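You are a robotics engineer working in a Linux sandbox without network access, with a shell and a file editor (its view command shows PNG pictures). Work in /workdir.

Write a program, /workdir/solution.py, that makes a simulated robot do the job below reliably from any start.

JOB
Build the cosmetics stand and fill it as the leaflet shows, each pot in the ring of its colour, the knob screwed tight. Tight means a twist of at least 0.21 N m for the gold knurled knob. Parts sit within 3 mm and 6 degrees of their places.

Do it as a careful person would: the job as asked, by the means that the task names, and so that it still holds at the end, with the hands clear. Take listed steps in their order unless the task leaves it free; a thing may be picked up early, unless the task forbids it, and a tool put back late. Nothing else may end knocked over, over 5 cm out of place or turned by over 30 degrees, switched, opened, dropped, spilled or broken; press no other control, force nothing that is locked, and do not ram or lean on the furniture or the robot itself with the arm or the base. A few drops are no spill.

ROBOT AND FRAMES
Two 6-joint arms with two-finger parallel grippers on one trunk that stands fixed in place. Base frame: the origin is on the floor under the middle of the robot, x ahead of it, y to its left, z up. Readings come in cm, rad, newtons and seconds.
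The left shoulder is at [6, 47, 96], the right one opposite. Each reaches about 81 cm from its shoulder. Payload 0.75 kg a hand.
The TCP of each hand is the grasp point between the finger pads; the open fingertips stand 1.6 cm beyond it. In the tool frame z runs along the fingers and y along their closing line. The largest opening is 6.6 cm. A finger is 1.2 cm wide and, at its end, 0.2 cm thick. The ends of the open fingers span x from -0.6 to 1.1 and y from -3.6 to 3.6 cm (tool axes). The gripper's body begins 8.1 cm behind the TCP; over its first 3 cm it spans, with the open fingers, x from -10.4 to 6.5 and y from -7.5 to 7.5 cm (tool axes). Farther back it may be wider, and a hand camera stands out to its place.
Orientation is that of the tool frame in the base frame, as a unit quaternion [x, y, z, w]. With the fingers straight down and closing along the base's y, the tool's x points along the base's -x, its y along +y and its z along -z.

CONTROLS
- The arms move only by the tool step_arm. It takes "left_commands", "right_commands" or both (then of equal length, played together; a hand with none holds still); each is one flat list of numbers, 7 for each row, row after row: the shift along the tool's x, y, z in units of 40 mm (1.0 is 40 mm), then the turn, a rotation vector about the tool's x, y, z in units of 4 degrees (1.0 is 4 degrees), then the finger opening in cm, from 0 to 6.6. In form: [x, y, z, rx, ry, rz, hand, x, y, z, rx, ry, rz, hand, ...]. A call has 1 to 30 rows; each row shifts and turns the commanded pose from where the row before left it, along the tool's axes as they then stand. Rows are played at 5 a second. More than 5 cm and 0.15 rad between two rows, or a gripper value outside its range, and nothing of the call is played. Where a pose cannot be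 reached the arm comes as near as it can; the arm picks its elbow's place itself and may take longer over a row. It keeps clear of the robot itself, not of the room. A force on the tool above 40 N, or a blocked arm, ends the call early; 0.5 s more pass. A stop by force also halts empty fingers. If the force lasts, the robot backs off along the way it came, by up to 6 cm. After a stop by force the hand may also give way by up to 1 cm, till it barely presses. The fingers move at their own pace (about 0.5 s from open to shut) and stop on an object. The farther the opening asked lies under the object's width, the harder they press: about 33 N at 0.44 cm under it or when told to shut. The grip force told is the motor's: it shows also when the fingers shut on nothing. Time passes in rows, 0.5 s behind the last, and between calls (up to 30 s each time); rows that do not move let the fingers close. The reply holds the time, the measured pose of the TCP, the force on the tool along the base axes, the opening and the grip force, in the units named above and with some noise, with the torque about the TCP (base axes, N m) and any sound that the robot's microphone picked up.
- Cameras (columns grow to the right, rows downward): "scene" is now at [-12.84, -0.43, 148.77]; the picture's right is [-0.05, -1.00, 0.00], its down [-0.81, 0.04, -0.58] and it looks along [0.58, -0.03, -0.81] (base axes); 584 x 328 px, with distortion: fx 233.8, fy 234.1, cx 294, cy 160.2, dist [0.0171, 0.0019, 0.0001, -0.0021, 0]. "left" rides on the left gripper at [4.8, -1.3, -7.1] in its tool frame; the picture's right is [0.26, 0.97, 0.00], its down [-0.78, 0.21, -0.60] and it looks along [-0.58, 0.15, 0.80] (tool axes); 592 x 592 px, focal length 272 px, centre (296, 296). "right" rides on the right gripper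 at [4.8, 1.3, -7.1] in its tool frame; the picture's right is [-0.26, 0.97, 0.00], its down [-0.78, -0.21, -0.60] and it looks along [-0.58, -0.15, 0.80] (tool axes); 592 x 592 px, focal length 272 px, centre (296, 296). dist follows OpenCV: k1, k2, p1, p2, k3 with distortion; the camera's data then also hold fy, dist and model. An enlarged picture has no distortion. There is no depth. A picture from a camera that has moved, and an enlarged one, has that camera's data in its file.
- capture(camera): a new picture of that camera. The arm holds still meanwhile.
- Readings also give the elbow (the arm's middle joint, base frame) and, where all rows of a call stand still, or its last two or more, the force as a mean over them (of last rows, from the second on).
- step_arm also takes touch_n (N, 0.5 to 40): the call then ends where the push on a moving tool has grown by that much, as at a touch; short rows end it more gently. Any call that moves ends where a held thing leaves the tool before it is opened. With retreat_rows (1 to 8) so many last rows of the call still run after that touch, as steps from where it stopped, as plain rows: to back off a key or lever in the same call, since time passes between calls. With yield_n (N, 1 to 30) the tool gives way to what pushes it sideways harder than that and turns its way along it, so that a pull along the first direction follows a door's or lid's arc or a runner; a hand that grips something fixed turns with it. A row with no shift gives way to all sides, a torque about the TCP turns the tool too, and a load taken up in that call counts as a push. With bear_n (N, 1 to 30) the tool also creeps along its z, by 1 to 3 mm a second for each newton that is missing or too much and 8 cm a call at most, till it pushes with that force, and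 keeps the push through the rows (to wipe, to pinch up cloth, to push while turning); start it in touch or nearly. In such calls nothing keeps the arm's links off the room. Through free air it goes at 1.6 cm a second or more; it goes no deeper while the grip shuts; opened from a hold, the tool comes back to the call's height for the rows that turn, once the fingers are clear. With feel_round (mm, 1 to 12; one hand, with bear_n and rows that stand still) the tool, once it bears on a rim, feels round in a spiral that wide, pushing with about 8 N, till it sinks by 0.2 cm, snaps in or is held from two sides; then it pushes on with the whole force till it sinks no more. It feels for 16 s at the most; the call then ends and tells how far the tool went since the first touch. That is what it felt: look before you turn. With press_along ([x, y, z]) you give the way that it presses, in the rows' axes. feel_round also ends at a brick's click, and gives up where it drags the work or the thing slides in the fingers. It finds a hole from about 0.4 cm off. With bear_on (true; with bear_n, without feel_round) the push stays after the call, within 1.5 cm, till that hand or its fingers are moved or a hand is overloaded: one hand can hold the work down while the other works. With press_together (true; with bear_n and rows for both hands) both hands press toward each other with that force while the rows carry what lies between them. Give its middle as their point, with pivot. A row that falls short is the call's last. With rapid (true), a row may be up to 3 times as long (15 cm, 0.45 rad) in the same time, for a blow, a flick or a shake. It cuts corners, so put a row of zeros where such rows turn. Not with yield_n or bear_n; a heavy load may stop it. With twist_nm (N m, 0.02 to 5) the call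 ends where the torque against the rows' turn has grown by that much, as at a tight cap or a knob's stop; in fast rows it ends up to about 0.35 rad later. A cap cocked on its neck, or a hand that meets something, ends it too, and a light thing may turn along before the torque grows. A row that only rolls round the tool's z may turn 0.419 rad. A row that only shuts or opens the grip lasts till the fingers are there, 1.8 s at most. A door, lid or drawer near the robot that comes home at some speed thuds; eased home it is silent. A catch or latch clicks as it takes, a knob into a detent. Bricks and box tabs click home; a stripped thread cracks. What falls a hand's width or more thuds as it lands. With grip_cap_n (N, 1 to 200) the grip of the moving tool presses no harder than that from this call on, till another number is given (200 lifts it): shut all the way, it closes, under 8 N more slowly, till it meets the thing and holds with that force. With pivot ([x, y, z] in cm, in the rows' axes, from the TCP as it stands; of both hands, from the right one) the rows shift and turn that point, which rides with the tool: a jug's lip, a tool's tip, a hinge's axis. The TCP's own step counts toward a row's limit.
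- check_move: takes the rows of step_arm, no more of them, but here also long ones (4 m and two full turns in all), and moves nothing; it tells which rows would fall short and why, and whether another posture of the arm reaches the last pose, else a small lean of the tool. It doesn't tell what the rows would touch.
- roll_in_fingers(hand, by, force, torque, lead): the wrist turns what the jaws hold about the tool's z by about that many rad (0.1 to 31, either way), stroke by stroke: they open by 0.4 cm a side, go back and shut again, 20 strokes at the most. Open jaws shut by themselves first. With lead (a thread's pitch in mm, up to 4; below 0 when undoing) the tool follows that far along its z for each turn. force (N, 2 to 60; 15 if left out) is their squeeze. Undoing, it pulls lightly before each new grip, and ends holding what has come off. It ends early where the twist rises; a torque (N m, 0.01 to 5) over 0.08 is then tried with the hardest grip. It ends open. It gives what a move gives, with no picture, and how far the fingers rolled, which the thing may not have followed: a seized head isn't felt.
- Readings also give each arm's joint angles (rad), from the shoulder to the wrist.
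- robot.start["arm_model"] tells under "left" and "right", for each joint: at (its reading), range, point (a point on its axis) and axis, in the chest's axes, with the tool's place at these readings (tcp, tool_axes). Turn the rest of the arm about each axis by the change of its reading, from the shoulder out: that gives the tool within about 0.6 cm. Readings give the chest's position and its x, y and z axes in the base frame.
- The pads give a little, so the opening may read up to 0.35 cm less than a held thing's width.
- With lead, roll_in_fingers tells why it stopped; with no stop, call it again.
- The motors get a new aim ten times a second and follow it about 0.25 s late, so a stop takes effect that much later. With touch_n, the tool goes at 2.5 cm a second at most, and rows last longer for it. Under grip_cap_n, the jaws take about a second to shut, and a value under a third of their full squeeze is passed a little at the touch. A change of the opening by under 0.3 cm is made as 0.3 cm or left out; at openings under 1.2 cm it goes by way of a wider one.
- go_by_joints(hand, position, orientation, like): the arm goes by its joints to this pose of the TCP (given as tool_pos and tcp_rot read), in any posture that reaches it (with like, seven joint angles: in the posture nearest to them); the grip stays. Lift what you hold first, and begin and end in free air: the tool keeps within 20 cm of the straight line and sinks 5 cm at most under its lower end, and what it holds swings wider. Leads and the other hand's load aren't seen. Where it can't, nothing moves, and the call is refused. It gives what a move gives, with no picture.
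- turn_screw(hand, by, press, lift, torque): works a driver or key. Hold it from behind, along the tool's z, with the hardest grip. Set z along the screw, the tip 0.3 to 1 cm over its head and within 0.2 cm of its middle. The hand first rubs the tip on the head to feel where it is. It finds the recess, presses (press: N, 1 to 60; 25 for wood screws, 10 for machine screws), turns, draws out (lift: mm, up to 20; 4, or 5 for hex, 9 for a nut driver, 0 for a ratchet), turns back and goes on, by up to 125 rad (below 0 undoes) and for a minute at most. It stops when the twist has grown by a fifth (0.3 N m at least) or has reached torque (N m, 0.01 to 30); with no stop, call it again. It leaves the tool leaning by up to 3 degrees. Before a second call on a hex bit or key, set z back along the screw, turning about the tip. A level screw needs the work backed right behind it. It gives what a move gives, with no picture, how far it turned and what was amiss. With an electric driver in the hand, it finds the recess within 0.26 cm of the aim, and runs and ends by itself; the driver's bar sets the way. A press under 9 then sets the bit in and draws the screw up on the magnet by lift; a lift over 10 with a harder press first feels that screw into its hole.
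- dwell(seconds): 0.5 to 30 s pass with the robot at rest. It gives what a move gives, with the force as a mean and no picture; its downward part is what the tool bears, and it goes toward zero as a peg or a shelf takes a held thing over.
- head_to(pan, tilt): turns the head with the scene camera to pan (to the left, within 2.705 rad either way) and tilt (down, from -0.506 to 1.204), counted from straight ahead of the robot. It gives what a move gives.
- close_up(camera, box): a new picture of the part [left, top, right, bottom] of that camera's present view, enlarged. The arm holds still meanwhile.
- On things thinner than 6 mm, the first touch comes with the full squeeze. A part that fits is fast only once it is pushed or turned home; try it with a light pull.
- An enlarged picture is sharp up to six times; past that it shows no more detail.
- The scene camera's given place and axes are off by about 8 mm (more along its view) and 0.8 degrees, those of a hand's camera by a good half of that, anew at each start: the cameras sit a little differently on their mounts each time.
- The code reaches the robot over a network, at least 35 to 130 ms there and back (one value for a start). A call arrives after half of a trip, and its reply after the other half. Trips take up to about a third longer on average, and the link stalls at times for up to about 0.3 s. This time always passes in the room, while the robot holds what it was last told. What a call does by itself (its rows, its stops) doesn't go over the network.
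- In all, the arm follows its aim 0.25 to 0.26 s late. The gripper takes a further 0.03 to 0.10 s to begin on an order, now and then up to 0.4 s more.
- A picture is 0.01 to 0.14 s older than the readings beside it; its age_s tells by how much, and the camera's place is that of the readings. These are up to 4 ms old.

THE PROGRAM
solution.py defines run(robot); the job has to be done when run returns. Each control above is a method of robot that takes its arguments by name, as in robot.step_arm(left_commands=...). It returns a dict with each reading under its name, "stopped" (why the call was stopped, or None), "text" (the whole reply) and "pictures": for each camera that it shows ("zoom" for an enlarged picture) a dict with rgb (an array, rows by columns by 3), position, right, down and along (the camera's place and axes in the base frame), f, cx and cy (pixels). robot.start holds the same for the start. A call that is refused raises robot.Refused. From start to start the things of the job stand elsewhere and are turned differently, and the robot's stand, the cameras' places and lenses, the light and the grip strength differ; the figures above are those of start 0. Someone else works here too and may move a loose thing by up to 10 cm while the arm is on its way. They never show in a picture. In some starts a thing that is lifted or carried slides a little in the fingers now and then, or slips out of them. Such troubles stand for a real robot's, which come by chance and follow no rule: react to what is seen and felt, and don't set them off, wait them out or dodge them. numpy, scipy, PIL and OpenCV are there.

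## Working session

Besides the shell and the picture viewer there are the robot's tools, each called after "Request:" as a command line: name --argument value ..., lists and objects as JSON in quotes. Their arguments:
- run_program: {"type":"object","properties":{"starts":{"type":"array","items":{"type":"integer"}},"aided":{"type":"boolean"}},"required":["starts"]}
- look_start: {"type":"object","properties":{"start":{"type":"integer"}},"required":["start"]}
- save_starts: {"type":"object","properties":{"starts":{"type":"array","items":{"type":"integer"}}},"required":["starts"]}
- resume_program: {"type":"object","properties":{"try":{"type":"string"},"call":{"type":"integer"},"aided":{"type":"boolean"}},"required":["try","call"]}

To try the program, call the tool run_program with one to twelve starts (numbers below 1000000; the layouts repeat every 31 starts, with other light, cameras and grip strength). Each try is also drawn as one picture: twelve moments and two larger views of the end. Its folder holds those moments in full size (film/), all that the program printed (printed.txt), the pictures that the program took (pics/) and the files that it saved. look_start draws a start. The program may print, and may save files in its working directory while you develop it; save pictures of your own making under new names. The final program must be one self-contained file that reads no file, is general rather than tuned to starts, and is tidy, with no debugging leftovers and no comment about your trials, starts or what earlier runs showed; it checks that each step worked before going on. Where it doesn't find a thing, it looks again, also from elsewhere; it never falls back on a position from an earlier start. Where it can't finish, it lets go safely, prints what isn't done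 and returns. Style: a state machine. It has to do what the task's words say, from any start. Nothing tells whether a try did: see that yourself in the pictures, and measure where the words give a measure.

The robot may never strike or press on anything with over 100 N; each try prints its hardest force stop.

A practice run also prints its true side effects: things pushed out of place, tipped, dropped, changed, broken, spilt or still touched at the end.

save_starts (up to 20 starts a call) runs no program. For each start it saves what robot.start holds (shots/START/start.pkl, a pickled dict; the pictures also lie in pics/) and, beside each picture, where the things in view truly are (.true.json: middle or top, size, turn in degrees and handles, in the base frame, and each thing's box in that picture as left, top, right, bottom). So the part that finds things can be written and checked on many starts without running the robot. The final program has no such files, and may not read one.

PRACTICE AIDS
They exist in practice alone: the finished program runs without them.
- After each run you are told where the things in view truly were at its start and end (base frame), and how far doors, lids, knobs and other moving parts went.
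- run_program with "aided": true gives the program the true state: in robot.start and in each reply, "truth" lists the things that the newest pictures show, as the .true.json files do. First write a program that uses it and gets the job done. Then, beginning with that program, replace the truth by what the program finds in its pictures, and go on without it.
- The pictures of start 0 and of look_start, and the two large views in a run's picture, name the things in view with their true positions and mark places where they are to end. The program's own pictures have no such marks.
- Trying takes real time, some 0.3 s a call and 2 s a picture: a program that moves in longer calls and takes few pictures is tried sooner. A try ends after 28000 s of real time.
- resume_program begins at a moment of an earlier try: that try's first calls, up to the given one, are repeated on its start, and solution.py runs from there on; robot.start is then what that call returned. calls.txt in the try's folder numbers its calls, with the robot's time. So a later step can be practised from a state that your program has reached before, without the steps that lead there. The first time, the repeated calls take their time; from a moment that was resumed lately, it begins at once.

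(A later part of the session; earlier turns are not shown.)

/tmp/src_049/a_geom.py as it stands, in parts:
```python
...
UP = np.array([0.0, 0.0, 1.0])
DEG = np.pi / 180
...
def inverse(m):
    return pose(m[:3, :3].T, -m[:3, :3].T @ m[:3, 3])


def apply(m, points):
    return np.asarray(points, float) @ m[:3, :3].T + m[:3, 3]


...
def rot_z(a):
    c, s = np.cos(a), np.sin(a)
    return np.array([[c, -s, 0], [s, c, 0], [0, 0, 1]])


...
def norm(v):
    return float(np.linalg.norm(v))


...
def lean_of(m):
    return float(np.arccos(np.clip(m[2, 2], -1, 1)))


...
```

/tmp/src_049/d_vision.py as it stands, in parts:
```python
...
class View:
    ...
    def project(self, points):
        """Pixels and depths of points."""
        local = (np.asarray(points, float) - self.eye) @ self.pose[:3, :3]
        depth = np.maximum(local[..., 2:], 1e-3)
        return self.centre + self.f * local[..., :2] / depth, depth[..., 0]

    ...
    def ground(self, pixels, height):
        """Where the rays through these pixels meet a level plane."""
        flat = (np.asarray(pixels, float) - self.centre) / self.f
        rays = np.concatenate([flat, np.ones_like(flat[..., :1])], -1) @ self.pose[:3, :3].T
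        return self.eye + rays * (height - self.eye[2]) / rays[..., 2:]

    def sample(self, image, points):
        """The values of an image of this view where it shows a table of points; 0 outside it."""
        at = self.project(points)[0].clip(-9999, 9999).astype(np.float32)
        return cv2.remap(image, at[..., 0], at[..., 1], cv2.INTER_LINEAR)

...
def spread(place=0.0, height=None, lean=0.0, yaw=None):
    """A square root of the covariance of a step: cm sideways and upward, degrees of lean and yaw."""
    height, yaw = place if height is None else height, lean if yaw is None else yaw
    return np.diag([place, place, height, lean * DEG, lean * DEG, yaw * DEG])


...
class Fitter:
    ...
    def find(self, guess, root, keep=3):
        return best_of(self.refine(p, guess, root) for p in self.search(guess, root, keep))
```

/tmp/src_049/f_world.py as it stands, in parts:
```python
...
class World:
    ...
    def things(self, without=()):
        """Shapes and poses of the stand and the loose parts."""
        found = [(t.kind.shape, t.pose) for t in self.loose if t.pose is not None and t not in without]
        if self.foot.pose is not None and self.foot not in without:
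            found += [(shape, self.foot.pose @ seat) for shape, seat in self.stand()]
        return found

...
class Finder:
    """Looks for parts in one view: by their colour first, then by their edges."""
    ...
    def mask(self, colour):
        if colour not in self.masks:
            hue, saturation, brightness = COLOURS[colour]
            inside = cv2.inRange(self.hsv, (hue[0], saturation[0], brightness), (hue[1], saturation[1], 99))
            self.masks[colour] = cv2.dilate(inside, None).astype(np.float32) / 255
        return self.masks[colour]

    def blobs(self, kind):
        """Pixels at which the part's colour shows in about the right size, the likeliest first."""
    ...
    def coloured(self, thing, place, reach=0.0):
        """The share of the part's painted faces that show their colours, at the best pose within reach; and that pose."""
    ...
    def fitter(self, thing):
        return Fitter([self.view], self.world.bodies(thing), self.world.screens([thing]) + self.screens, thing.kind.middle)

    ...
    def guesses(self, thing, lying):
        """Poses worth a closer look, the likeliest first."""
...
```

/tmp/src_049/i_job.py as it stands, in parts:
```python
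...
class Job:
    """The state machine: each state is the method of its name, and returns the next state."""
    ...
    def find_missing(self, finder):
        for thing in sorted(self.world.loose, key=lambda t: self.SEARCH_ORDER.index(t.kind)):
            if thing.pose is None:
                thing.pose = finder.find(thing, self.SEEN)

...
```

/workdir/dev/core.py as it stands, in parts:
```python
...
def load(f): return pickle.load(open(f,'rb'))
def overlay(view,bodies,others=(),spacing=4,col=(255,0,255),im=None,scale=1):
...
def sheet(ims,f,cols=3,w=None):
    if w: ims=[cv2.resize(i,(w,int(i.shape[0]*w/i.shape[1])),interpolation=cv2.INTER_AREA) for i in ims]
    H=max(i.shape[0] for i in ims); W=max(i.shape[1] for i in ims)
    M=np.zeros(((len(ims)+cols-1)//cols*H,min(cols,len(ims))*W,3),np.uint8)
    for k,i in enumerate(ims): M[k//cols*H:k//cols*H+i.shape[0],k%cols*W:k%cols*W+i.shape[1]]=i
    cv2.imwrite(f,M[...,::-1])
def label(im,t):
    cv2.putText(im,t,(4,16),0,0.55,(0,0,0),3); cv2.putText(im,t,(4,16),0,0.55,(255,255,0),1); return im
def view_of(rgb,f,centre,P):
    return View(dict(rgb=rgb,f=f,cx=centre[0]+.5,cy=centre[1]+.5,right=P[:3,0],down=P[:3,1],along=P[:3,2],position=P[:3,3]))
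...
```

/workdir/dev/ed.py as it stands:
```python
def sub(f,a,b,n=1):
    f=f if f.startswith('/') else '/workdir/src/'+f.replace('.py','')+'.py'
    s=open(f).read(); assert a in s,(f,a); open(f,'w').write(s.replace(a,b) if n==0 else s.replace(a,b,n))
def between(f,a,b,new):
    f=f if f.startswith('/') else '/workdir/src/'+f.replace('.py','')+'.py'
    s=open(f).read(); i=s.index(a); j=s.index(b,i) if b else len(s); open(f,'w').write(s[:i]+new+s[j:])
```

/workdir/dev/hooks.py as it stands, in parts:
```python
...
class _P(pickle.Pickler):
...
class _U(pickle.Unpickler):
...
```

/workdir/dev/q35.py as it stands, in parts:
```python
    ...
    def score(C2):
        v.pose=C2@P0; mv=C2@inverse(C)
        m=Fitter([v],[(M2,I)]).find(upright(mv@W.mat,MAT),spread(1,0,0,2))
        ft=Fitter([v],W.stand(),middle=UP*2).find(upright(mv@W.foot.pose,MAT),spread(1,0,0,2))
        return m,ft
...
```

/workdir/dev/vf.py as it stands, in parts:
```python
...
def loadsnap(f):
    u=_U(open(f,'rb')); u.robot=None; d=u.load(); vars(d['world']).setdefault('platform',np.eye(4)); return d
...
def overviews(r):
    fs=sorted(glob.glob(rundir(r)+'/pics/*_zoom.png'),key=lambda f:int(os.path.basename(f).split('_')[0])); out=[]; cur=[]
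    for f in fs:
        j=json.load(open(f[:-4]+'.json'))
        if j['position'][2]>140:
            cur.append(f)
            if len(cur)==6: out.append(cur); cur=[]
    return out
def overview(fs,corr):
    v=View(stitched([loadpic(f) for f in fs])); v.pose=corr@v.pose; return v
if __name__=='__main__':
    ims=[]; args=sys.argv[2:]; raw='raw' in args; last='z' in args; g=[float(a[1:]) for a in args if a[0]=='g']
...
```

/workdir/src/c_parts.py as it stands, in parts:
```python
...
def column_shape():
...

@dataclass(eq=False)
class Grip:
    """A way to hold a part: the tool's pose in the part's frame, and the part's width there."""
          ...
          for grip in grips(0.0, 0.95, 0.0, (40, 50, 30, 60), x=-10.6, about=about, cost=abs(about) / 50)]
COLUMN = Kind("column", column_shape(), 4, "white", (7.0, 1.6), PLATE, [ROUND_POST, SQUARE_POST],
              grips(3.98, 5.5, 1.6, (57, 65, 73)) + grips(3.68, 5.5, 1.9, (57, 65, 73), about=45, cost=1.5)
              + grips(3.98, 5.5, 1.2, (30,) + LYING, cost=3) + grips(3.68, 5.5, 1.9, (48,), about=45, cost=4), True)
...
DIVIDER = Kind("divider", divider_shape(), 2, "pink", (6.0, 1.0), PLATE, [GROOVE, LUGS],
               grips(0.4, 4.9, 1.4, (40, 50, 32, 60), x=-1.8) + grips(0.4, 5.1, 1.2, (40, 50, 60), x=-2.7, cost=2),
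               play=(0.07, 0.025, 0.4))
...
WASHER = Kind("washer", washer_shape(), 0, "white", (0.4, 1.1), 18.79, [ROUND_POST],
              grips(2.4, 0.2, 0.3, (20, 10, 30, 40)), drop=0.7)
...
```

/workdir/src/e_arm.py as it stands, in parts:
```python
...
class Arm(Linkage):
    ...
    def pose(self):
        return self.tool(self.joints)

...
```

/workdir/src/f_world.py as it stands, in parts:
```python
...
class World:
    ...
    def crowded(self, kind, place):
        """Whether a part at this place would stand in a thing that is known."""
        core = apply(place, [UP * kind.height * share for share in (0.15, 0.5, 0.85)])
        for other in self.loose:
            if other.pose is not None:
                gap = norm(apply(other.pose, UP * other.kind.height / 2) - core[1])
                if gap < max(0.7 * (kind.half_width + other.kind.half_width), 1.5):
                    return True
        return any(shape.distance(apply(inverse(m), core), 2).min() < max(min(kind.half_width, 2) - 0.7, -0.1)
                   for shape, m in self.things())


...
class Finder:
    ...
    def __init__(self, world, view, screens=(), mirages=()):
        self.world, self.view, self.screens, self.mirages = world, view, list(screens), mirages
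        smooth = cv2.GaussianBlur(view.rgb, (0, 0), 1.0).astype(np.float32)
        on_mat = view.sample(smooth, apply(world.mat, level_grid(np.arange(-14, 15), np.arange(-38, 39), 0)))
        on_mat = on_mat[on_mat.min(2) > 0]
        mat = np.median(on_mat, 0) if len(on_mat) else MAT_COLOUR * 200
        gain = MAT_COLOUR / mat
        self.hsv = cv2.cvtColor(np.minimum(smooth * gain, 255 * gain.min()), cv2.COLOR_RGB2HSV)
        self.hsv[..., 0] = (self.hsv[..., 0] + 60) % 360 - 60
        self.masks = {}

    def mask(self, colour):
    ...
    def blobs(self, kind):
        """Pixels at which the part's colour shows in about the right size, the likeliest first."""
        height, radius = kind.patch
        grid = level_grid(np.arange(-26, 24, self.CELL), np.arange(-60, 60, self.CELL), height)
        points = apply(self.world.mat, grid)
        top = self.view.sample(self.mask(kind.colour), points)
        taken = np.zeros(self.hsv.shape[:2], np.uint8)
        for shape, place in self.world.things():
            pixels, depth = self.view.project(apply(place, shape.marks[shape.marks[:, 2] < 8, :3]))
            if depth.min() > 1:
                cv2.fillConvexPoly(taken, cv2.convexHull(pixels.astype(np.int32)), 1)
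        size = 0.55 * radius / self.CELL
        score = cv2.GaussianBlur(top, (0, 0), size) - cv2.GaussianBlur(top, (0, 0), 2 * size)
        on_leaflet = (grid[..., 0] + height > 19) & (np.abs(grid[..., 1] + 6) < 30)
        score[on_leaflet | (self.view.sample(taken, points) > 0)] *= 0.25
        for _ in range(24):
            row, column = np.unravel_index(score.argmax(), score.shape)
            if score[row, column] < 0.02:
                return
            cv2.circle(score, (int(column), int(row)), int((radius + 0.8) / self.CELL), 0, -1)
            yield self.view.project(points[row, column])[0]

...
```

```bash
cd /workdir/dev && cat q32.py q34.py | head -50; python3 q34.py 049_start44 >/dev/null 2>&1; ls -la ../v/a.png; cat ../src/d_vision.py | sed -n 75,244p
```

```text
import vf,sys,os,glob
from core import *
r=sys.argv[1]
f=sorted(glob.glob('/workdir/runs/%s/snap/*_SURVEY.pk'%r))[0]; j=vf.loadsnap(f); W=j['world']
ov=vf.overviews(r); v=vf.overview(ov[1],j['head'].correction)
fd=Finder(W,v); Finder.log=[]
Job.find_missing(type('J',(),dict(world=W,SEARCH_ORDER=Job.SEARCH_ORDER,SEEN=Job.SEEN)),fd)
for l in Finder.log:
    if l[0] in sys.argv[2:]: print(l[:4],l[4][:3,3].round(2))
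print([(t.kind.name,None if t.pose is None else t.pose[:3,3].round(1).tolist()) for t in W.parts])
im=overlay(v,W.things(),[],4)
cv2.imwrite('/workdir/v/a.png',cv2.resize((255*(v.rgb/255.)**.7).astype(np.uint8),None,fx=.8,fy=.8)[...,::-1])
u=v.project(np.array([46.4,19.4,75.7]))[0].astype(int); print(u,v.rgb.shape)
c=lambda im:cv2.resize(im[u[1]-50:u[1]+50,u[0]-60:u[0]+60],None,fx=5,fy=5,interpolation=cv2.INTER_CUBIC)
cv2.imwrite('/workdir/v/b.png',np.hstack([c(v.rgb),c(im)])[...,::-1])
import vf,sys,os,glob
from core import *
r=sys.argv[1]
f=sorted(glob.glob('/workdir/runs/%s/snap/*_CHOOSE.pk'%r))[0]; j=vf.loadsnap(f); W=j['world']
ov=vf.overviews(r); v=vf.overview(ov[1],j['head'].correction); C=j['head'].correction
print('corr at foot',step_between(np.eye(4),C,W.foot.pose[:3,3]).round(3), vector_of(C[:3,:3])/DEG)
im=overlay(v,W.things()+[(World.MAT_SHAPE,W.mat)],[],6)
cv2.imwrite('/workdir/v/a.png',im[...,::-1])
fit=Fitter([v],[(World.MAT_SHAPE,np.eye(4))]).find(W.mat,spread(1.5,1.5,1.5,2)); print(fit.match,step_between(W.mat,fit.pose,W.mat[:3,3]).round(3))
fit=Fitter([v],[(World.MAT_SHAPE,np.eye(4))]).find(W.mat,spread(1,0,0,2)); print(fit.match,step_between(W.mat,fit.pose,W.mat[:3,3]).round(3))
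-rw-r--r-- 1 agent agent 1366658 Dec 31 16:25 ../v/a.png
            for s in (1, -1):
                ridge &= self.slope >= cv2.remap(self.slope, cols + s * dx, rows + s * dy, cv2.INTER_LINEAR)
            _, labels, stats, _ = cv2.connectedComponentsWithStats(ridge.astype(np.uint8))
            ridge &= stats[labels, cv2.CC_STAT_AREA] >= 6
            maps = []
            for b in range(self.BINS):
                alike = np.abs(wrap(self.facing - b * np.pi / self.BINS, np.pi)) < 0.33
                maps.append(cv2.distanceTransform((~(ridge & alike)).astype(np.uint8), cv2.DIST_L2, 3))
            self._gaps = np.minimum(maps, 200)
        return self._gaps

    def crossings(self, pixels, normals, reach):
        """Edges met along each normal: their offsets in pixels and their weights (0 where there is none)."""
        steps = np.arange(-reach - 2, reach + 3)
        tangents = normals[:, ::-1] * (1, -1)
        profile = 0
        for along in (-1.5, 0, 1.5):
            at = ((pixels + along * tangents)[:, None] + steps[:, None] * normals[:, None]).astype(np.float32)
            profile = profile + cv2.remap(self.tone, at[..., 0], at[..., 1], cv2.INTER_LINEAR,
                                          borderMode=cv2.BORDER_REPLICATE) / 3
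        slope = np.linalg.norm(profile[:, 2:] - profile[:, :-2], axis=2) / 2
        before, here, after = slope[:, :-2], slope[:, 1:-1], slope[:, 2:]
        peak = (here >= before) & (here > after) & (here > 1.5 * self.grain + 0.4)
        offsets = steps[2:-2] + np.clip((after - before) / (2 * (2 * here - before - after) + 1e-6), -0.5, 0.5)
        return offsets, np.where(peak, here ** 2 / (here ** 2 + (3 * self.grain + 1) ** 2), 0)


def hidden(points, eye, bodies, skin):
    """Which points the bodies (shapes with their poses) hide from eye."""
    out = np.zeros(len(points), bool)
    if len(points):
        middle = points.mean(0)
        ray, size = middle - eye, np.linalg.norm(points - middle, axis=1).max()
        for shape, place in bodies:
            to_body = apply(place, shape.bounds.mean(0)) - eye
            aside = norm(to_body - ray * min(max(to_body @ ray / (ray @ ray), 0), 1))
            if aside < size + norm(shape.bounds[1] - shape.bounds[0]) / 2:
                back = inverse(place)
                out[~out] = shape.hides(apply(back, points[~out]), apply(back, eye), skin)
    return out


def visible_edges(view, bodies, others, spacing):
    """Points and tangents of the edges of bodies that the view can show, some spacing pixels apart."""
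    found = []
    for shape, place in bodies:
        rows = shape.edges(apply(inverse(place), view.eye))
        points, tangents = apply(place, rows[:, :3]), rows[:, 3:] @ place[:3, :3].T
        pixels, depth = view.project(points)
        length = np.linalg.norm(view.project(points + tangents * Shape.PITCH)[0] - pixels, axis=1)
        keep = view.shows(pixels) & (depth > 1) & ((np.arange(len(rows)) * 0.618034) % 1 < length / spacing)
        found.append(np.c_[points, tangents][keep])
    found = np.concatenate(found)
    for group, skin in ((bodies, Shape.SKIN), (others, -0.05)):
        found = found[~hidden(found[:, :3], view.eye, group, skin)]
    return found[:, :3], found[:, 3:]


def image_motion(view, points, tangents, about):
    """Pixels, edge normals, and how the pixels move with a step of the body (see nudged)."""
    pixels, depth = view.project(points)
    flat = (pixels - view.centre) / view.f
    axes = view.pose[:3, :3].T
    by_shift = (axes[:2] - flat[..., None] * axes[2]) * (view.f / depth)[:, None, None]
    along = (by_shift * tangents[:, None]).sum(2)
    normals = along[:, ::-1] * (1, -1) / (np.linalg.norm(along, axis=1, keepdims=True) + 1e-9)
    return pixels, normals, np.concatenate([by_shift, np.cross((points - about)[:, None], by_shift)], 2)


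def spread(place=0.0, height=None, lean=0.0, yaw=None):
    """A square root of the covariance of a step: cm sideways and upward, degrees of lean and yaw."""
    height, yaw = place if height is None else height, lean if yaw is None else yaw
    return np.diag([place, place, height, lean * DEG, lean * DEG, yaw * DEG])


@dataclass
class Fit:
    pose: np.ndarray
    match: float          # share of the visible edges that the pictures show
    count: int            # number of edge points that could be seen
    doubt: np.ndarray     # standard error of the step at the body's middle


def best_of(fits):
    return max(fits, key=lambda fit: fit.match)


class Fitter:
    """Finds the pose of rigidly joined shapes from their edges in some views."""

    def __init__(self, views, bodies, others=(), middle=(0, 0, 0)):
        self.views, self.bodies, self.others, self.middle = views, bodies, list(others), middle
        self.rng = np.random.default_rng(0)

    def edges(self, view, place, spacing):
        return visible_edges(view, [(s, place @ m) for s, m in self.bodies], self.others, spacing)

    def search(self, guess, root, keep):
        """The best few poses near a guess, by annealed sampling."""
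        about = apply(guess, self.middle)
        tables = []
        for view in self.views:
            points, tangents = self.edges(view, guess, 5)
            pick = self.rng.permutation(len(points))[:260 // len(self.views)]
            if len(pick) > 5:
                pixels, normals, motion = image_motion(view, points[pick], tangents[pick], about)
                bins = np.round(np.arctan2(normals[:, 1], normals[:, 0]) / np.pi * View.BINS).astype(int)
                tables.append((view, pixels, (motion @ root).astype(np.float32), bins % View.BINS))
        if not tables:
            return [guess]
        size = root.shape[1]
        cloud = self.rng.normal(size=(2500, size)).astype(np.float32)
        stiff = sum(np.einsum("nij,nik->jk", m, m) / len(m) for _, _, m, _ in tables) / len(tables)
        blur = np.sqrt(np.trace(stiff)) / 4
        for _ in range(9):
            blur = max(blur, 1.2)
            score = -0.004 * (cloud ** 2).sum(1)
            for view, pixels, motion, bins in tables:
                at = np.rint(pixels[..., None] + motion @ cloud.T).astype(int)
                gap = view.gaps()[bins[:, None], at[:, 1].clip(0, view.size[1] - 1),
                                  at[:, 0].clip(0, view.size[0] - 1)]
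                score += (1 / (1 + (gap / blur) ** 2)).mean(0) / len(tables)
            cloud = cloud[np.argsort(-score)[:70]]
            if blur <= 1.2:
                break
            scatter = np.linalg.cholesky(np.linalg.inv(stiff / (1.3 * blur) ** 2 + 4 * np.eye(size)))
            noise = self.rng.normal(size=(1050, size)) @ scatter.T
            cloud = np.r_[cloud, np.tile(cloud, (15, 1)) + noise].astype(np.float32)
            blur *= 0.62
        best = []
        for c in cloud:
            if len(best) < keep and all((c - b) @ stiff @ (c - b) > 9 for b in best):
                best.append(c)
        return [nudged(guess, root @ b, about) for b in best]

    def refine(self, place, guess, root, widths=(5.0, 3.0, 1.8, 1.0)):
        """Robust least squares on the edge offsets, with the guess and its spread as a prior."""
        about = apply(guess, self.middle)
        z = np.linalg.lstsq(root, step_between(guess, place, about), rcond=None)[0]
        match, count, system = 0.0, 0, np.eye(len(z))
        for width in widths:
            place = nudged(guess, root @ z, about)
            reach, rows, offsets, weights = int(2 * width + 2), [], [], []
            for view in self.views:
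                points, tangents = self.edges(view, place, 5)
                if len(points):
                    pixels, normals, motion = image_motion(view, points, tangents, apply(place, self.middle))
                    o, w = view.crossings(pixels, normals, reach)
                    rows.append((motion * normals[..., None]).sum(1) @ root)
                    offsets.append(o)
                    weights.append(w)
            if not rows:
                break
            rows, offsets, weights = np.concatenate(rows), np.concatenate(offsets), np.concatenate(weights)
            index, change = np.arange(len(rows)), np.zeros(len(z))
            for _ in range(5):
                miss = offsets - (rows @ change)[:, None]
                pull = weights / (1 + (miss / width) ** 2) ** 2
                best = pull.argmax(1)
                w = pull[index, best] / (2.5 * width) ** 2
                system = rows.T @ (rows * w[:, None]) + np.eye(len(z))
                change = np.linalg.solve(system, rows.T @ (w * offsets[index, best]) - z)
            z = z + change
            miss = offsets - (rows @ change)[:, None]
            match, count = float((np.sqrt(weights) * np.exp(-(miss / 1.5) ** 4)).max(1).mean()), len(rows)
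        doubt = np.sqrt(np.diag(root @ np.linalg.solve(system, root.T)))
        return Fit(nudged(guess, root @ z, about), match, count, doubt)

    def find(self, guess, root, keep=3):
        return best_of(self.refine(p, guess, root) for p in self.search(guess, root, keep))
```

View /workdir/v/a.png

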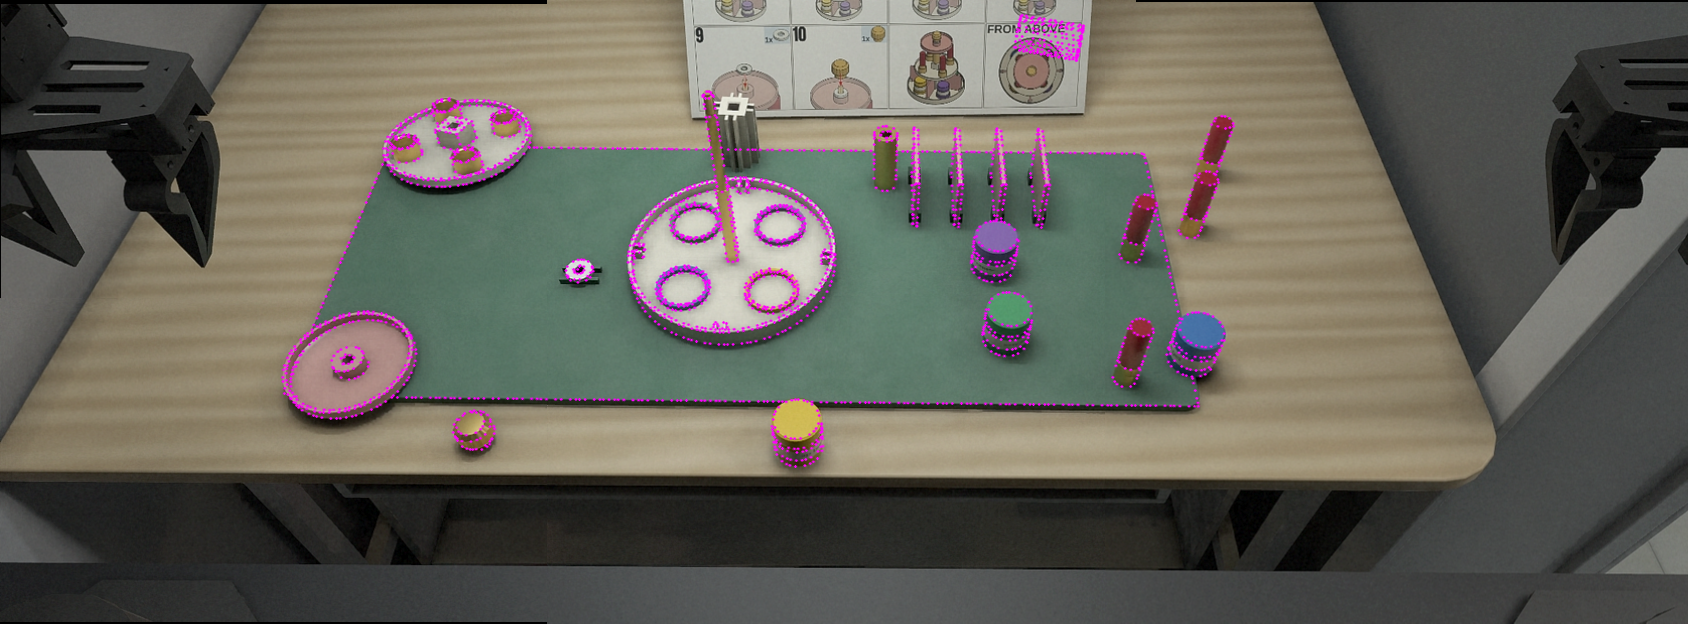

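```bash
cd /workdir/dev && python3 - <<'E'
from ed import *
sub('f_world',"""        on_leaflet = (grid[..., 0] + height > 19) & (np.abs(grid[..., 1] + 6) < 30)
        score[on_leaflet | (self.view.sample(taken, points) > 0)] *= 0.25
""","""        score[on_leaflet(grid + (height, 0, 0)) | (self.view.sample(taken, points) > 0)] *= 0.25
        score[on_leaflet(grid)] = 0
""")
sub('f_world',"""@dataclass(eq=False)
class Thing:""","""def on_leaflet(points):
    \"\"\"Which points, in the mat's frame, lie where the leaflet stands; its drawings look much like the parts.\"\"\"
    return (points[..., 0] > 18.5) & (np.abs(points[..., 1] + 3) < 33)


@dataclass(eq=False)
class Thing:""")
sub('f_world',"""        core = apply(place, [UP * kind.height * share for share in (0.15, 0.5, 0.85)])
""","""        core = apply(place, [UP * kind.height * share for share in (0.15, 0.5, 0.85)])
        if on_leaflet(apply(inverse(self.mat), core[1])):
            return True
""")
sub('f_world',"""would stand in a thing that is known.""","""would stand in the leaflet or in a thing that is known.""")
E
cat > q43.py <<'E'
import vf,sys,os,glob,json,time
from core import *
r='049_start44'
f=sorted(glob.glob('/workdir/runs/%s/snap/*_CHOOSE.pk'%r))[0]; j=vf.loadsnap(f); W=j['world']; th=W.parts[0]; th.pose=None
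ov=vf.overviews(r); TRUE=apply(W.mat,(14.3,2.6,0))
for o in ov[1:4]:
    v=vf.overview(o,j['head'].correction); fd=Finder(W,v); Finder.log=[]
    print('blobs',[round(norm(v.ground(p,82)[:2]-TRUE[:2])) for p in fd.blobs(COLUMN)])
    print('guess',[round(norm(g[:2,3]-TRUE[:2])) for g in fd.guesses(th,False)])
    t=time.time(); p=fd.find(th,.45); print(None if p is None else (p[:3,3].round(1),lean_of(p)),time.time()-t,[(l[1],l[2],round(norm(l[4][:2,3]-TRUE[:2]))) for l in sorted(Finder.log,key=lambda l:-l[2])[:5]])
    fit=fd.fitter(th).find(pose(rot_z(-.07),TRUE),spread(.6,.05,.4,12)); print('true',fit.match,fit.pose[:3,3].round(1),fd.coloured(th,fit.pose)[0])
E
python3 q43.py
```

```text
blobs [25, 23, 7, 33, 19, 32, 32, 28, 22, 34, 20, 24, 30, 9, 26, 22, 10, 17, 31, 30, 19, 27, 31, 22]
guess [24, 24, 24, 33, 33, 33, 33, 33, 33, 33, 33, 33, 24, 24, 24, 28, 28, 28]
None 1.77944016456604 [(True, np.float64(0.41), 1), (True, 0.22, 17), (False, 0.21, 32), (False, 0.21, 32), (True, np.float64(0.18), 40)]
true 0.7860901925888991 [66.5 13.6 75. ] 1.0
blobs [33, 34, 33, 30, 22, 21, 29, 23, 25, 31, 33, 28, 35, 34, 30, 26, 32, 7, 26, 28, 32, 33, 19, 30]
guess [33, 33, 33, 34, 34, 34, 33, 33, 33, 32, 32, 32, 33, 33, 33, 33, 33, 33]
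None 2.4499034881591797 [(False, 0.32, 33), (False, 0.31, 33), (True, 0.31, 25), (False, 0.24, 33), (False, 0.22, 32)]
true 0.7907670584586708 [66.5 13.6 75. ] 1.0
blobs [33, 30, 34, 33, 23, 21, 29, 23, 24, 31, 33, 28, 35, 34, 30, 26, 32, 7, 26, 28, 20, 32, 32, 33]
guess [33, 33, 33, 30, 30, 30, 34, 34, 34, 33, 33, 33, 32, 32, 32, 33, 33, 33]
None 2.231050729751587 [(False, 0.33, 30), (True, 0.32, 33), (False, 0.31, 30), (False, 0.31, 30), (False, 0.29, 33)]
true 0.7884912339193557 [66.5 13.6 75. ] 1.0
```

```bash
cd /workdir/dev && sed -n 1,74p ../src/d_vision.py; ls -d ../runs/0[34]*_start* | wc -l
```

```text
# ------------------------------------------------------------------ pictures

def camera_pose(picture):
    axes = np.array([picture["right"], picture["down"], picture["along"]]).T
    return pose(Rotation.from_matrix(axes).as_matrix(), picture["position"])


def stitched(tiles):
    """One picture out of enlarged ones that were taken from the same place."""
    f = np.mean([t["f"] for t in tiles])
    centres = [np.array([t["cx"], t["cy"]]) for t in tiles]
    low = np.min([-c / t["f"] for t, c in zip(tiles, centres)], 0)
    high = np.max([(t["rgb"].shape[1::-1] - c) / t["f"] for t, c in zip(tiles, centres)], 0)
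    size = ((high - low) * f).astype(int)
    rgb = np.zeros((size[1], size[0], 3), np.uint8)
    for t, c in zip(tiles, centres):
        scale = f / t["f"]
        warp = np.c_[np.eye(2) * scale, (0.5 - c) * scale - low * f - 0.5]
        cv2.warpAffine(np.asarray(t["rgb"], np.uint8), warp, size.tolist(), rgb, cv2.INTER_LINEAR, cv2.BORDER_TRANSPARENT)
    return dict(tiles[0], rgb=rgb, f=f, cx=-low[0] * f, cy=-low[1] * f)


class View:
    """One picture without distortion, and the pose of its camera (z along the view)."""

    BINS = 8

    def __init__(self, picture):
        self.f, self.centre = picture["f"], np.array([picture["cx"], picture["cy"]]) - 0.5
        self.rgb = np.ascontiguousarray(picture["rgb"], np.uint8)
        self.pose = camera_pose(picture)
        self.size = np.array(self.rgb.shape[1::-1])
        tone = (np.arange(256, dtype=np.float32) / 255 + 0.01) ** 0.65 * 255
        self.tone = cv2.GaussianBlur(tone[self.rgb], (0, 0), 0.9)
        gx = cv2.Sobel(self.tone, cv2.CV_32F, 1, 0) / 8
        gy = cv2.Sobel(self.tone, cv2.CV_32F, 0, 1) / 8
        xx, yy, xy = (gx * gx).sum(2), (gy * gy).sum(2), (gx * gy).sum(2)
        self.slope = np.sqrt((xx + yy + np.hypot(xx - yy, 2 * xy)) / 2)
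        self.facing = np.arctan2(2 * xy, xx - yy) / 2
        self.grain = float(np.clip(np.percentile(self.slope[::3, ::3], 35), 0.5, 3.0))
        self._gaps = None

    @property
    def eye(self):
        return self.pose[:3, 3]

    def project(self, points):
        """Pixels and depths of points."""
        local = (np.asarray(points, float) - self.eye) @ self.pose[:3, :3]
        depth = np.maximum(local[..., 2:], 1e-3)
        return self.centre + self.f * local[..., :2] / depth, depth[..., 0]

    def shows(self, pixels, border=2):
        return ((pixels >= border) & (pixels <= self.size - 1 - border)).all(-1)

    def ground(self, pixels, height):
        """Where the rays through these pixels meet a level plane."""
        flat = (np.asarray(pixels, float) - self.centre) / self.f
        rays = np.concatenate([flat, np.ones_like(flat[..., :1])], -1) @ self.pose[:3, :3].T
        return self.eye + rays * (height - self.eye[2]) / rays[..., 2:]

    def sample(self, image, points):
        """The values of an image of this view where it shows a table of points; 0 outside it."""
        at = self.project(points)[0].clip(-9999, 9999).astype(np.float32)
        return cv2.remap(image, at[..., 0], at[..., 1], cv2.INTER_LINEAR)

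    def gaps(self):
        """For each edge direction, every pixel's distance from the next edge of that direction."""
        if self._gaps is None:
            rows, cols = np.indices(self.slope.shape, np.float32)
            dx, dy = np.cos(self.facing), np.sin(self.facing)
            ridge = self.slope > 2.2 * self.grain + 0.6
53
```

```bash
cd /workdir/dev && cat > mkov.py <<'E'
"""first overview + world of each run -> /tmp/ov/*.pk"""
import vf,sys,os,glob,re
from core import *
os.makedirs('/tmp/ov',exist_ok=True)
for d in sorted(glob.glob('/workdir/runs/0*_start*')):
    r=os.path.basename(d)
    fs=sorted(glob.glob(d+'/snap/*_CHOOSE.pk'))
    if int(r[:3])<37 or not fs or int(os.path.basename(fs[0])[:4])>140 or os.path.exists('/tmp/ov/%s.pk'%r): continue
    try: j=vf.loadsnap(fs[0]); W=j['world']; v=vf.overview(vf.overviews(r)[1],j['head'].correction)
    except Exception as e: print(r,e); continue
    if r=='049_start44': W.parts[0].pose=pose(rot_z(-.07),(66.5,13.6,75))
    vf._P(open('/tmp/ov/%s.pk'%r,'wb')).dump(dict(world=W,v=(cv2.imencode('.png',v.rgb)[1],v.f,v.centre,v.pose)))
E
python3 mkov.py; ls /tmp/ov | wc -l
cat > q44.py <<'E'
import vf,sys,os,glob,time
from core import *
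def loadov(f):
    d=vf._U(open(f,'rb')).load(); png,ff,c,P=d['v']; return d['world'],view_of(cv2.imdecode(png,1),ff,c,P)
if __name__=='__main__':
  out={}
  for f in sorted(glob.glob('/tmp/ov/*.pk')):
    W,v=loadov(f); fd=Finder(W,v); known={t:t.pose for t in W.parts}
    for t in W.parts: t.pose=None
    for t in sorted(W.parts,key=lambda t:Job.SEARCH_ORDER.index(t.kind)):
        if known[t] is not None and t.kind not in (DIVIDER,):
            left=[known[o] for o in W.parts if o.kind is t.kind and o.pose is None and known[o] is not None]
            us=[v.project(apply(p,UP*t.kind.patch[0]))[0] for p in left]; sc=v.f/85
            d=[min(norm(b-u) for u in us)/sc for b in fd.blobs(t.kind)]
            k=next((i for i,x in enumerate(d) if x<(2.0 if lean_of(known[t])<1 else 3.5)),99)
            out.setdefault(t.kind.name,[]).append((k,f[8:-3].replace('start','')))
        t.pose=known[t]
  for k,v in out.items(): print(k,len(v),[x for x in v if x[0]>1])
E
python3 q44.py
```

```text
40
tray 40 []
dish 40 []
blue pot 39 []
purple pot 39 []
green pot 39 []
yellow pot 38 [(2, '038_34')]
lipstick 157 []
column 40 [(2, '038_46'), (3, '044_27'), (2, '044_28'), (2, '047_45'), (99, '049_44')]
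spacer 40 []
washer 40 [(3, '042_23'), (3, '047_36'), (9, '047_43')]
knob 38 []
```

```bash
cd /workdir/dev && python3 - <<'E'
from ed import *
sub('f_world',"""        top = self.view.sample(self.mask(kind.colour), points)
""","""        top = self.view.sample(self.mask(kind.colour), points)
        if kind in (COLUMN, WASHER):      # their white is all edges, unlike that of paper or of a glare
            top *= cv2.dilate(self.view.sample((self.view.slope / (12 * self.view.grain)).clip(max=1) ** 2, points), None)
""")
E
python3 q44.py | grep -E "column|washer"; python3 q43.py
python3 - <<'E'
import q44,glob
for f in sorted(glob.glob('/tmp/ov/*.pk')):
    W,v=q44.loadov(f); m=[t.kind.name for t in W.parts if t.pose is None]
    if m: print(f,m)
E
```

```text
column 40 [(2, '044_27'), (99, '049_44')]
washer 40 []
blobs [25, 23, 19, 7, 32, 22, 19, 10, 32, 20, 16, 32, 20, 33, 9, 21, 16, 22, 28, 11, 13, 27, 15, 27]
guess [24, 24, 24, 24, 24, 24, 20, 20, 20, 21, 21, 21, 22, 23, 23, 28, 28, 28]
None 1.62064528465271 [(True, np.float64(0.42), 1), (False, 0.3, 20), (False, 0.3, 20), (False, 0.28, 20), (True, np.float64(0.28), 2)]
true 0.7860901925888991 [66.5 13.6 75. ] 1.0
blobs [30, 32, 31, 27, 23, 34, 35, 25, 29, 33, 25, 7, 19, 32, 23, 21, 33, 25, 19, 31, 35, 31, 25, 31]
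guess [30, 30, 30, 29, 29, 29, 29, 28, 29, 26, 27, 26, 29, 29, 29, 24, 24, 29]
None 1.8452346324920654 [(False, 0.36, 30), (False, 0.34, 30), (False, np.float64(0.32), 26), (True, 0.32, 21), (False, 0.31, 30)]
true 0.7907670584586708 [66.5 13.6 75. ] 1.0
blobs [30, 32, 31, 27, 23, 34, 35, 29, 24, 33, 25, 7, 19, 33, 20, 21, 32, 23, 25, 19, 31, 32, 35, 31]
guess [30, 30, 30, 29, 28, 29, 29, 28, 29, 26, 27, 26, 29, 29, 29, 24, 24, 29]
None 1.8328688144683838 [(False, 0.33, 30), (False, np.float64(0.33), 26), (False, 0.32, 30), (False, 0.31, 30), (False, np.float64(0.31), 29)]
true 0.7884912339193557 [66.5 13.6 75. ] 1.0
/tmp/ov/038_start33.pk ['yellow pot']
/tmp/ov/038_start46.pk ['blue pot']
/tmp/ov/042_start22.pk ['purple pot']
/tmp/ov/042_start23.pk ['knob']
/tmp/ov/044_start54.pk ['green pot', 'yellow pot', 'knob']
/tmp/ov/047_start42.pk ['lipstick', 'lipstick', 'lipstick']
```

```bash
cd /workdir/dev && python3 - <<'E'
import q44,glob
from core import *
W,v=q44.loadov('/tmp/ov/049_start44.pk'); W.parts[0].pose=None; fd=Finder(W,v)
m=fd.mask('white'); e=(v.slope/(12*v.grain)).clip(max=1)**2; print(v.grain)
im=np.stack([m,e,m*e],2)*255
for k,b in enumerate(fd.blobs(COLUMN)): cv2.putText(im,str(k),tuple(map(int,b)),0,.5,(0,255,255),1)
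cv2.imwrite('/workdir/v/a.png',im[:450,300:1400,::-1].astype(np.uint8))
ims=[]
for r in ('038_start33','038_start46','042_start22','042_start23','044_start54','047_start42'):
    W,v=q44.loadov('/tmp/ov/%s.pk'%r); ims.append(label(overlay(v,W.things(),[],9)[:,230:1500].copy(),r))
sheet(ims,'/workdir/v/b.png',2,w=900)
E
```

```text
1.1531562805175781
```

View /workdir/v/a.png

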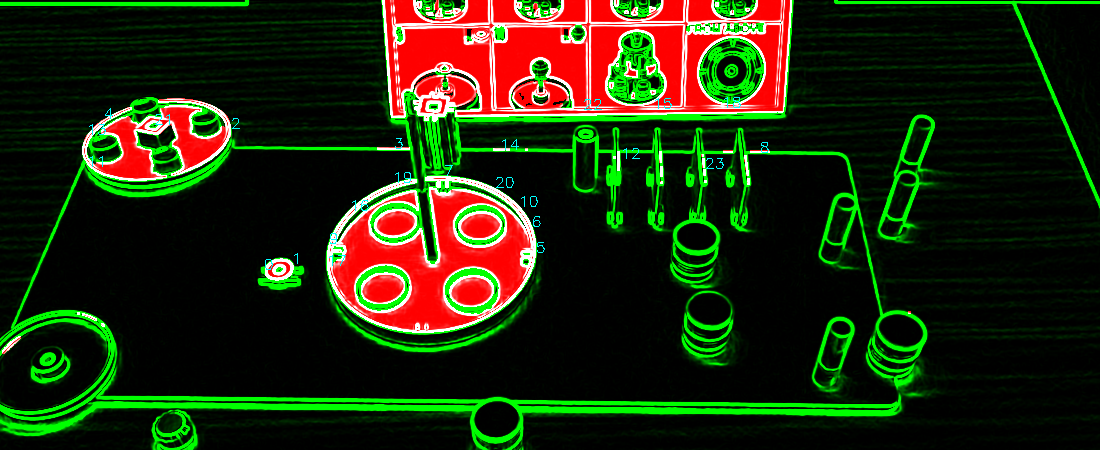

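View /workdir/v/b.png

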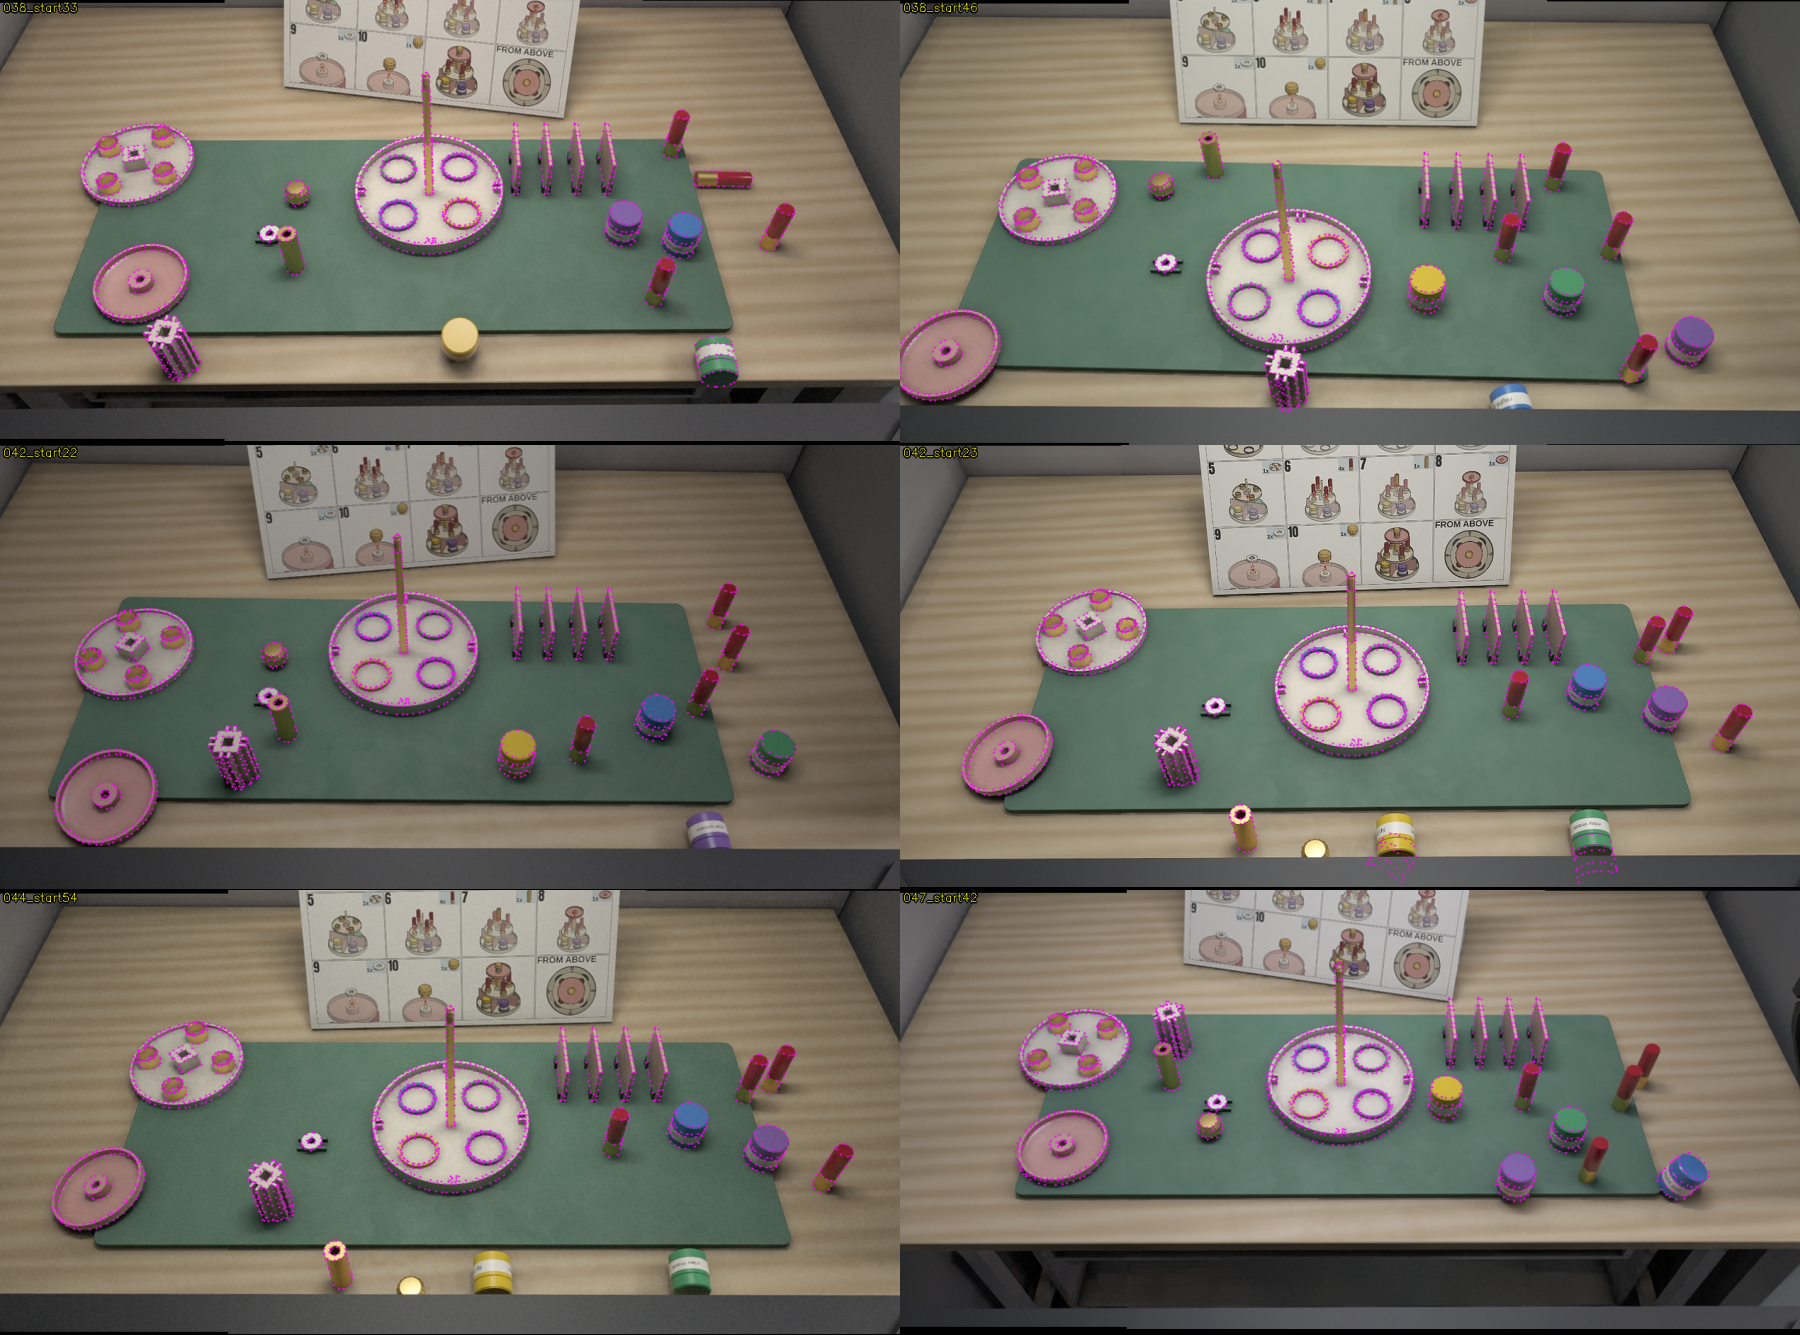

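```bash
cd /workdir/dev && python3 - <<'E'
from ed import *
sub('f_world',"""        if kind in (COLUMN, WASHER):      # their white is all edges, unlike that of paper or of a glare
            top *= cv2.dilate(self.view.sample((self.view.slope / (12 * self.view.grain)).clip(max=1) ** 2, points), None)
""","")
sub('f_world',"""        self.masks = {}
""","""        self.masks = {"grooved": (view.slope / (12 * view.grain)).clip(max=1) ** 2}
""")
sub('c_parts',"""column_shape(), 4, "white", (7.0, 1.6)""","""column_shape(), 4, "grooved", (4.0, 2.6)""")
E
python3 q44.py | grep -E "column"; python3 q43.py
cat > q45.py <<'E'
import q44,glob,time,sys
from core import *
for f in sorted(glob.glob('/tmp/ov/*.pk'))[int(sys.argv[1])::2]:
    W,v=q44.loadov(f); known={t:t.pose for t in W.parts}; t0=time.time()
    for t in W.parts: t.pose=None
    Job.find_missing(type('J',(),dict(world=W,SEARCH_ORDER=Job.SEARCH_ORDER,SEEN=Job.SEEN)),Finder(W,v)); o=[]
    for t in W.parts:
        ks=[p for k,p in known.items() if k.kind is t.kind and p is not None]
        if t.pose is None: o.append('-'+t.kind.name)
        elif not ks or min(norm(apply(p,t.kind.middle)-apply(t.pose,t.kind.middle)) for p in ks)>.6: o.append('NEW %s %s %d'%(t.kind.name,t.pose[:3,3].round(0),lean_of(t.pose)/DEG))
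    if o: print(f[8:],'%.0fs'%(time.time()-t0),o)
E
python3 q45.py 0 & python3 q45.py 1; wait
```

```text
column 40 [(2, '037_1'), (5, '037_2'), (2, '037_3'), (3, '038_33'), (2, '038_34'), (3, '038_40'), (4, '038_41'), (3, '038_46'), (2, '042_23'), (2, '044_27'), (4, '044_29'), (2, '044_30'), (4, '047_38'), (4, '047_39'), (99, '047_43'), (3, '047_45'), (3, '047_47'), (99, '049_44'), (2, '049_49'), (4, '049_60'), (4, '049_63'), (4, '049_72'), (3, '049_76')]
blobs [25, 25, 41, 45, 22, 10, 28, 39, 63, 42, 51, 40, 38, 48, 32, 51, 42, 48, 59, 35, 49, 35, 65, 42]
guess [24, 24, 24, 28, 23, 23, 23, 28, 28, 29, 29, 29, 31, 31]
None 1.615699052810669 [(False, 0.21, 29), (False, 0.19, 22), (False, 0.17, 28), (False, 0.16, 23), (False, 0.16, 23)]
true 0.7860901925888991 [66.5 13.6 75. ] 1.0
blobs [25, 25, 8, 41, 25, 45, 22, 28, 32, 63, 39, 38, 42, 42, 35, 59, 35, 51, 51, 48, 35, 50, 65, 42]
guess [24, 24, 24, 28, 28, 28, 23, 23, 23, 29, 29, 29, 23, 34, 34, 34, 23, 23]
None 2.4256787300109863 [(True, 0.31, 24), (False, np.float64(0.28), 22), (True, 0.28, 19), (False, np.float64(0.27), 22), (False, np.float64(0.24), 22)]
true 0.7907670584586708 [66.5 13.6 75. ] 1.0
blobs [25, 25, 8, 41, 25, 46, 22, 28, 63, 39, 38, 32, 42, 42, 51, 35, 59, 35, 51, 48, 35, 49, 65, 42]
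guess [24, 24, 24, 28, 28, 28, 23, 23, 23, 29, 29, 29, 34, 34, 34, 23, 23, 23]
None 2.3826334476470947 [(True, 0.33, 24), (False, np.float64(0.27), 22), (True, 0.27, 20), (True, 0.26, 22), (False, np.float64(0.24), 22)]
true 0.7884912339193557 [66.5 13.6 75. ] 1.0
038_start46.pk 3s ['-blue pot']
042_start23.pk 3s ['-knob']
044_start54.pk 5s ['-green pot', '-yellow pot', '-knob']
047_start39.pk 3s ['NEW column [41. -4. 75.] 19']
049_start48.pk 5s ['NEW spacer [63. 14. 76.] 90']
049_start76.pk 4s ['-column']
038_start33.pk 4s ['-yellow pot']
042_start22.pk 3s ['-purple pot']
047_start42.pk 10s ['NEW column [58. 25. 75.] 0', '-lipstick', '-lipstick', '-lipstick', 'NEW washer [47. 18. 76.] 0']
047_start45.pk 5s ['-column']
049_start44.pk 4s ['-column']
049_start49.pk 3s ['NEW spacer [63. 29. 75.] 0']
049_start73.pk 4s ['NEW column [59. 25. 75.] 0']
```

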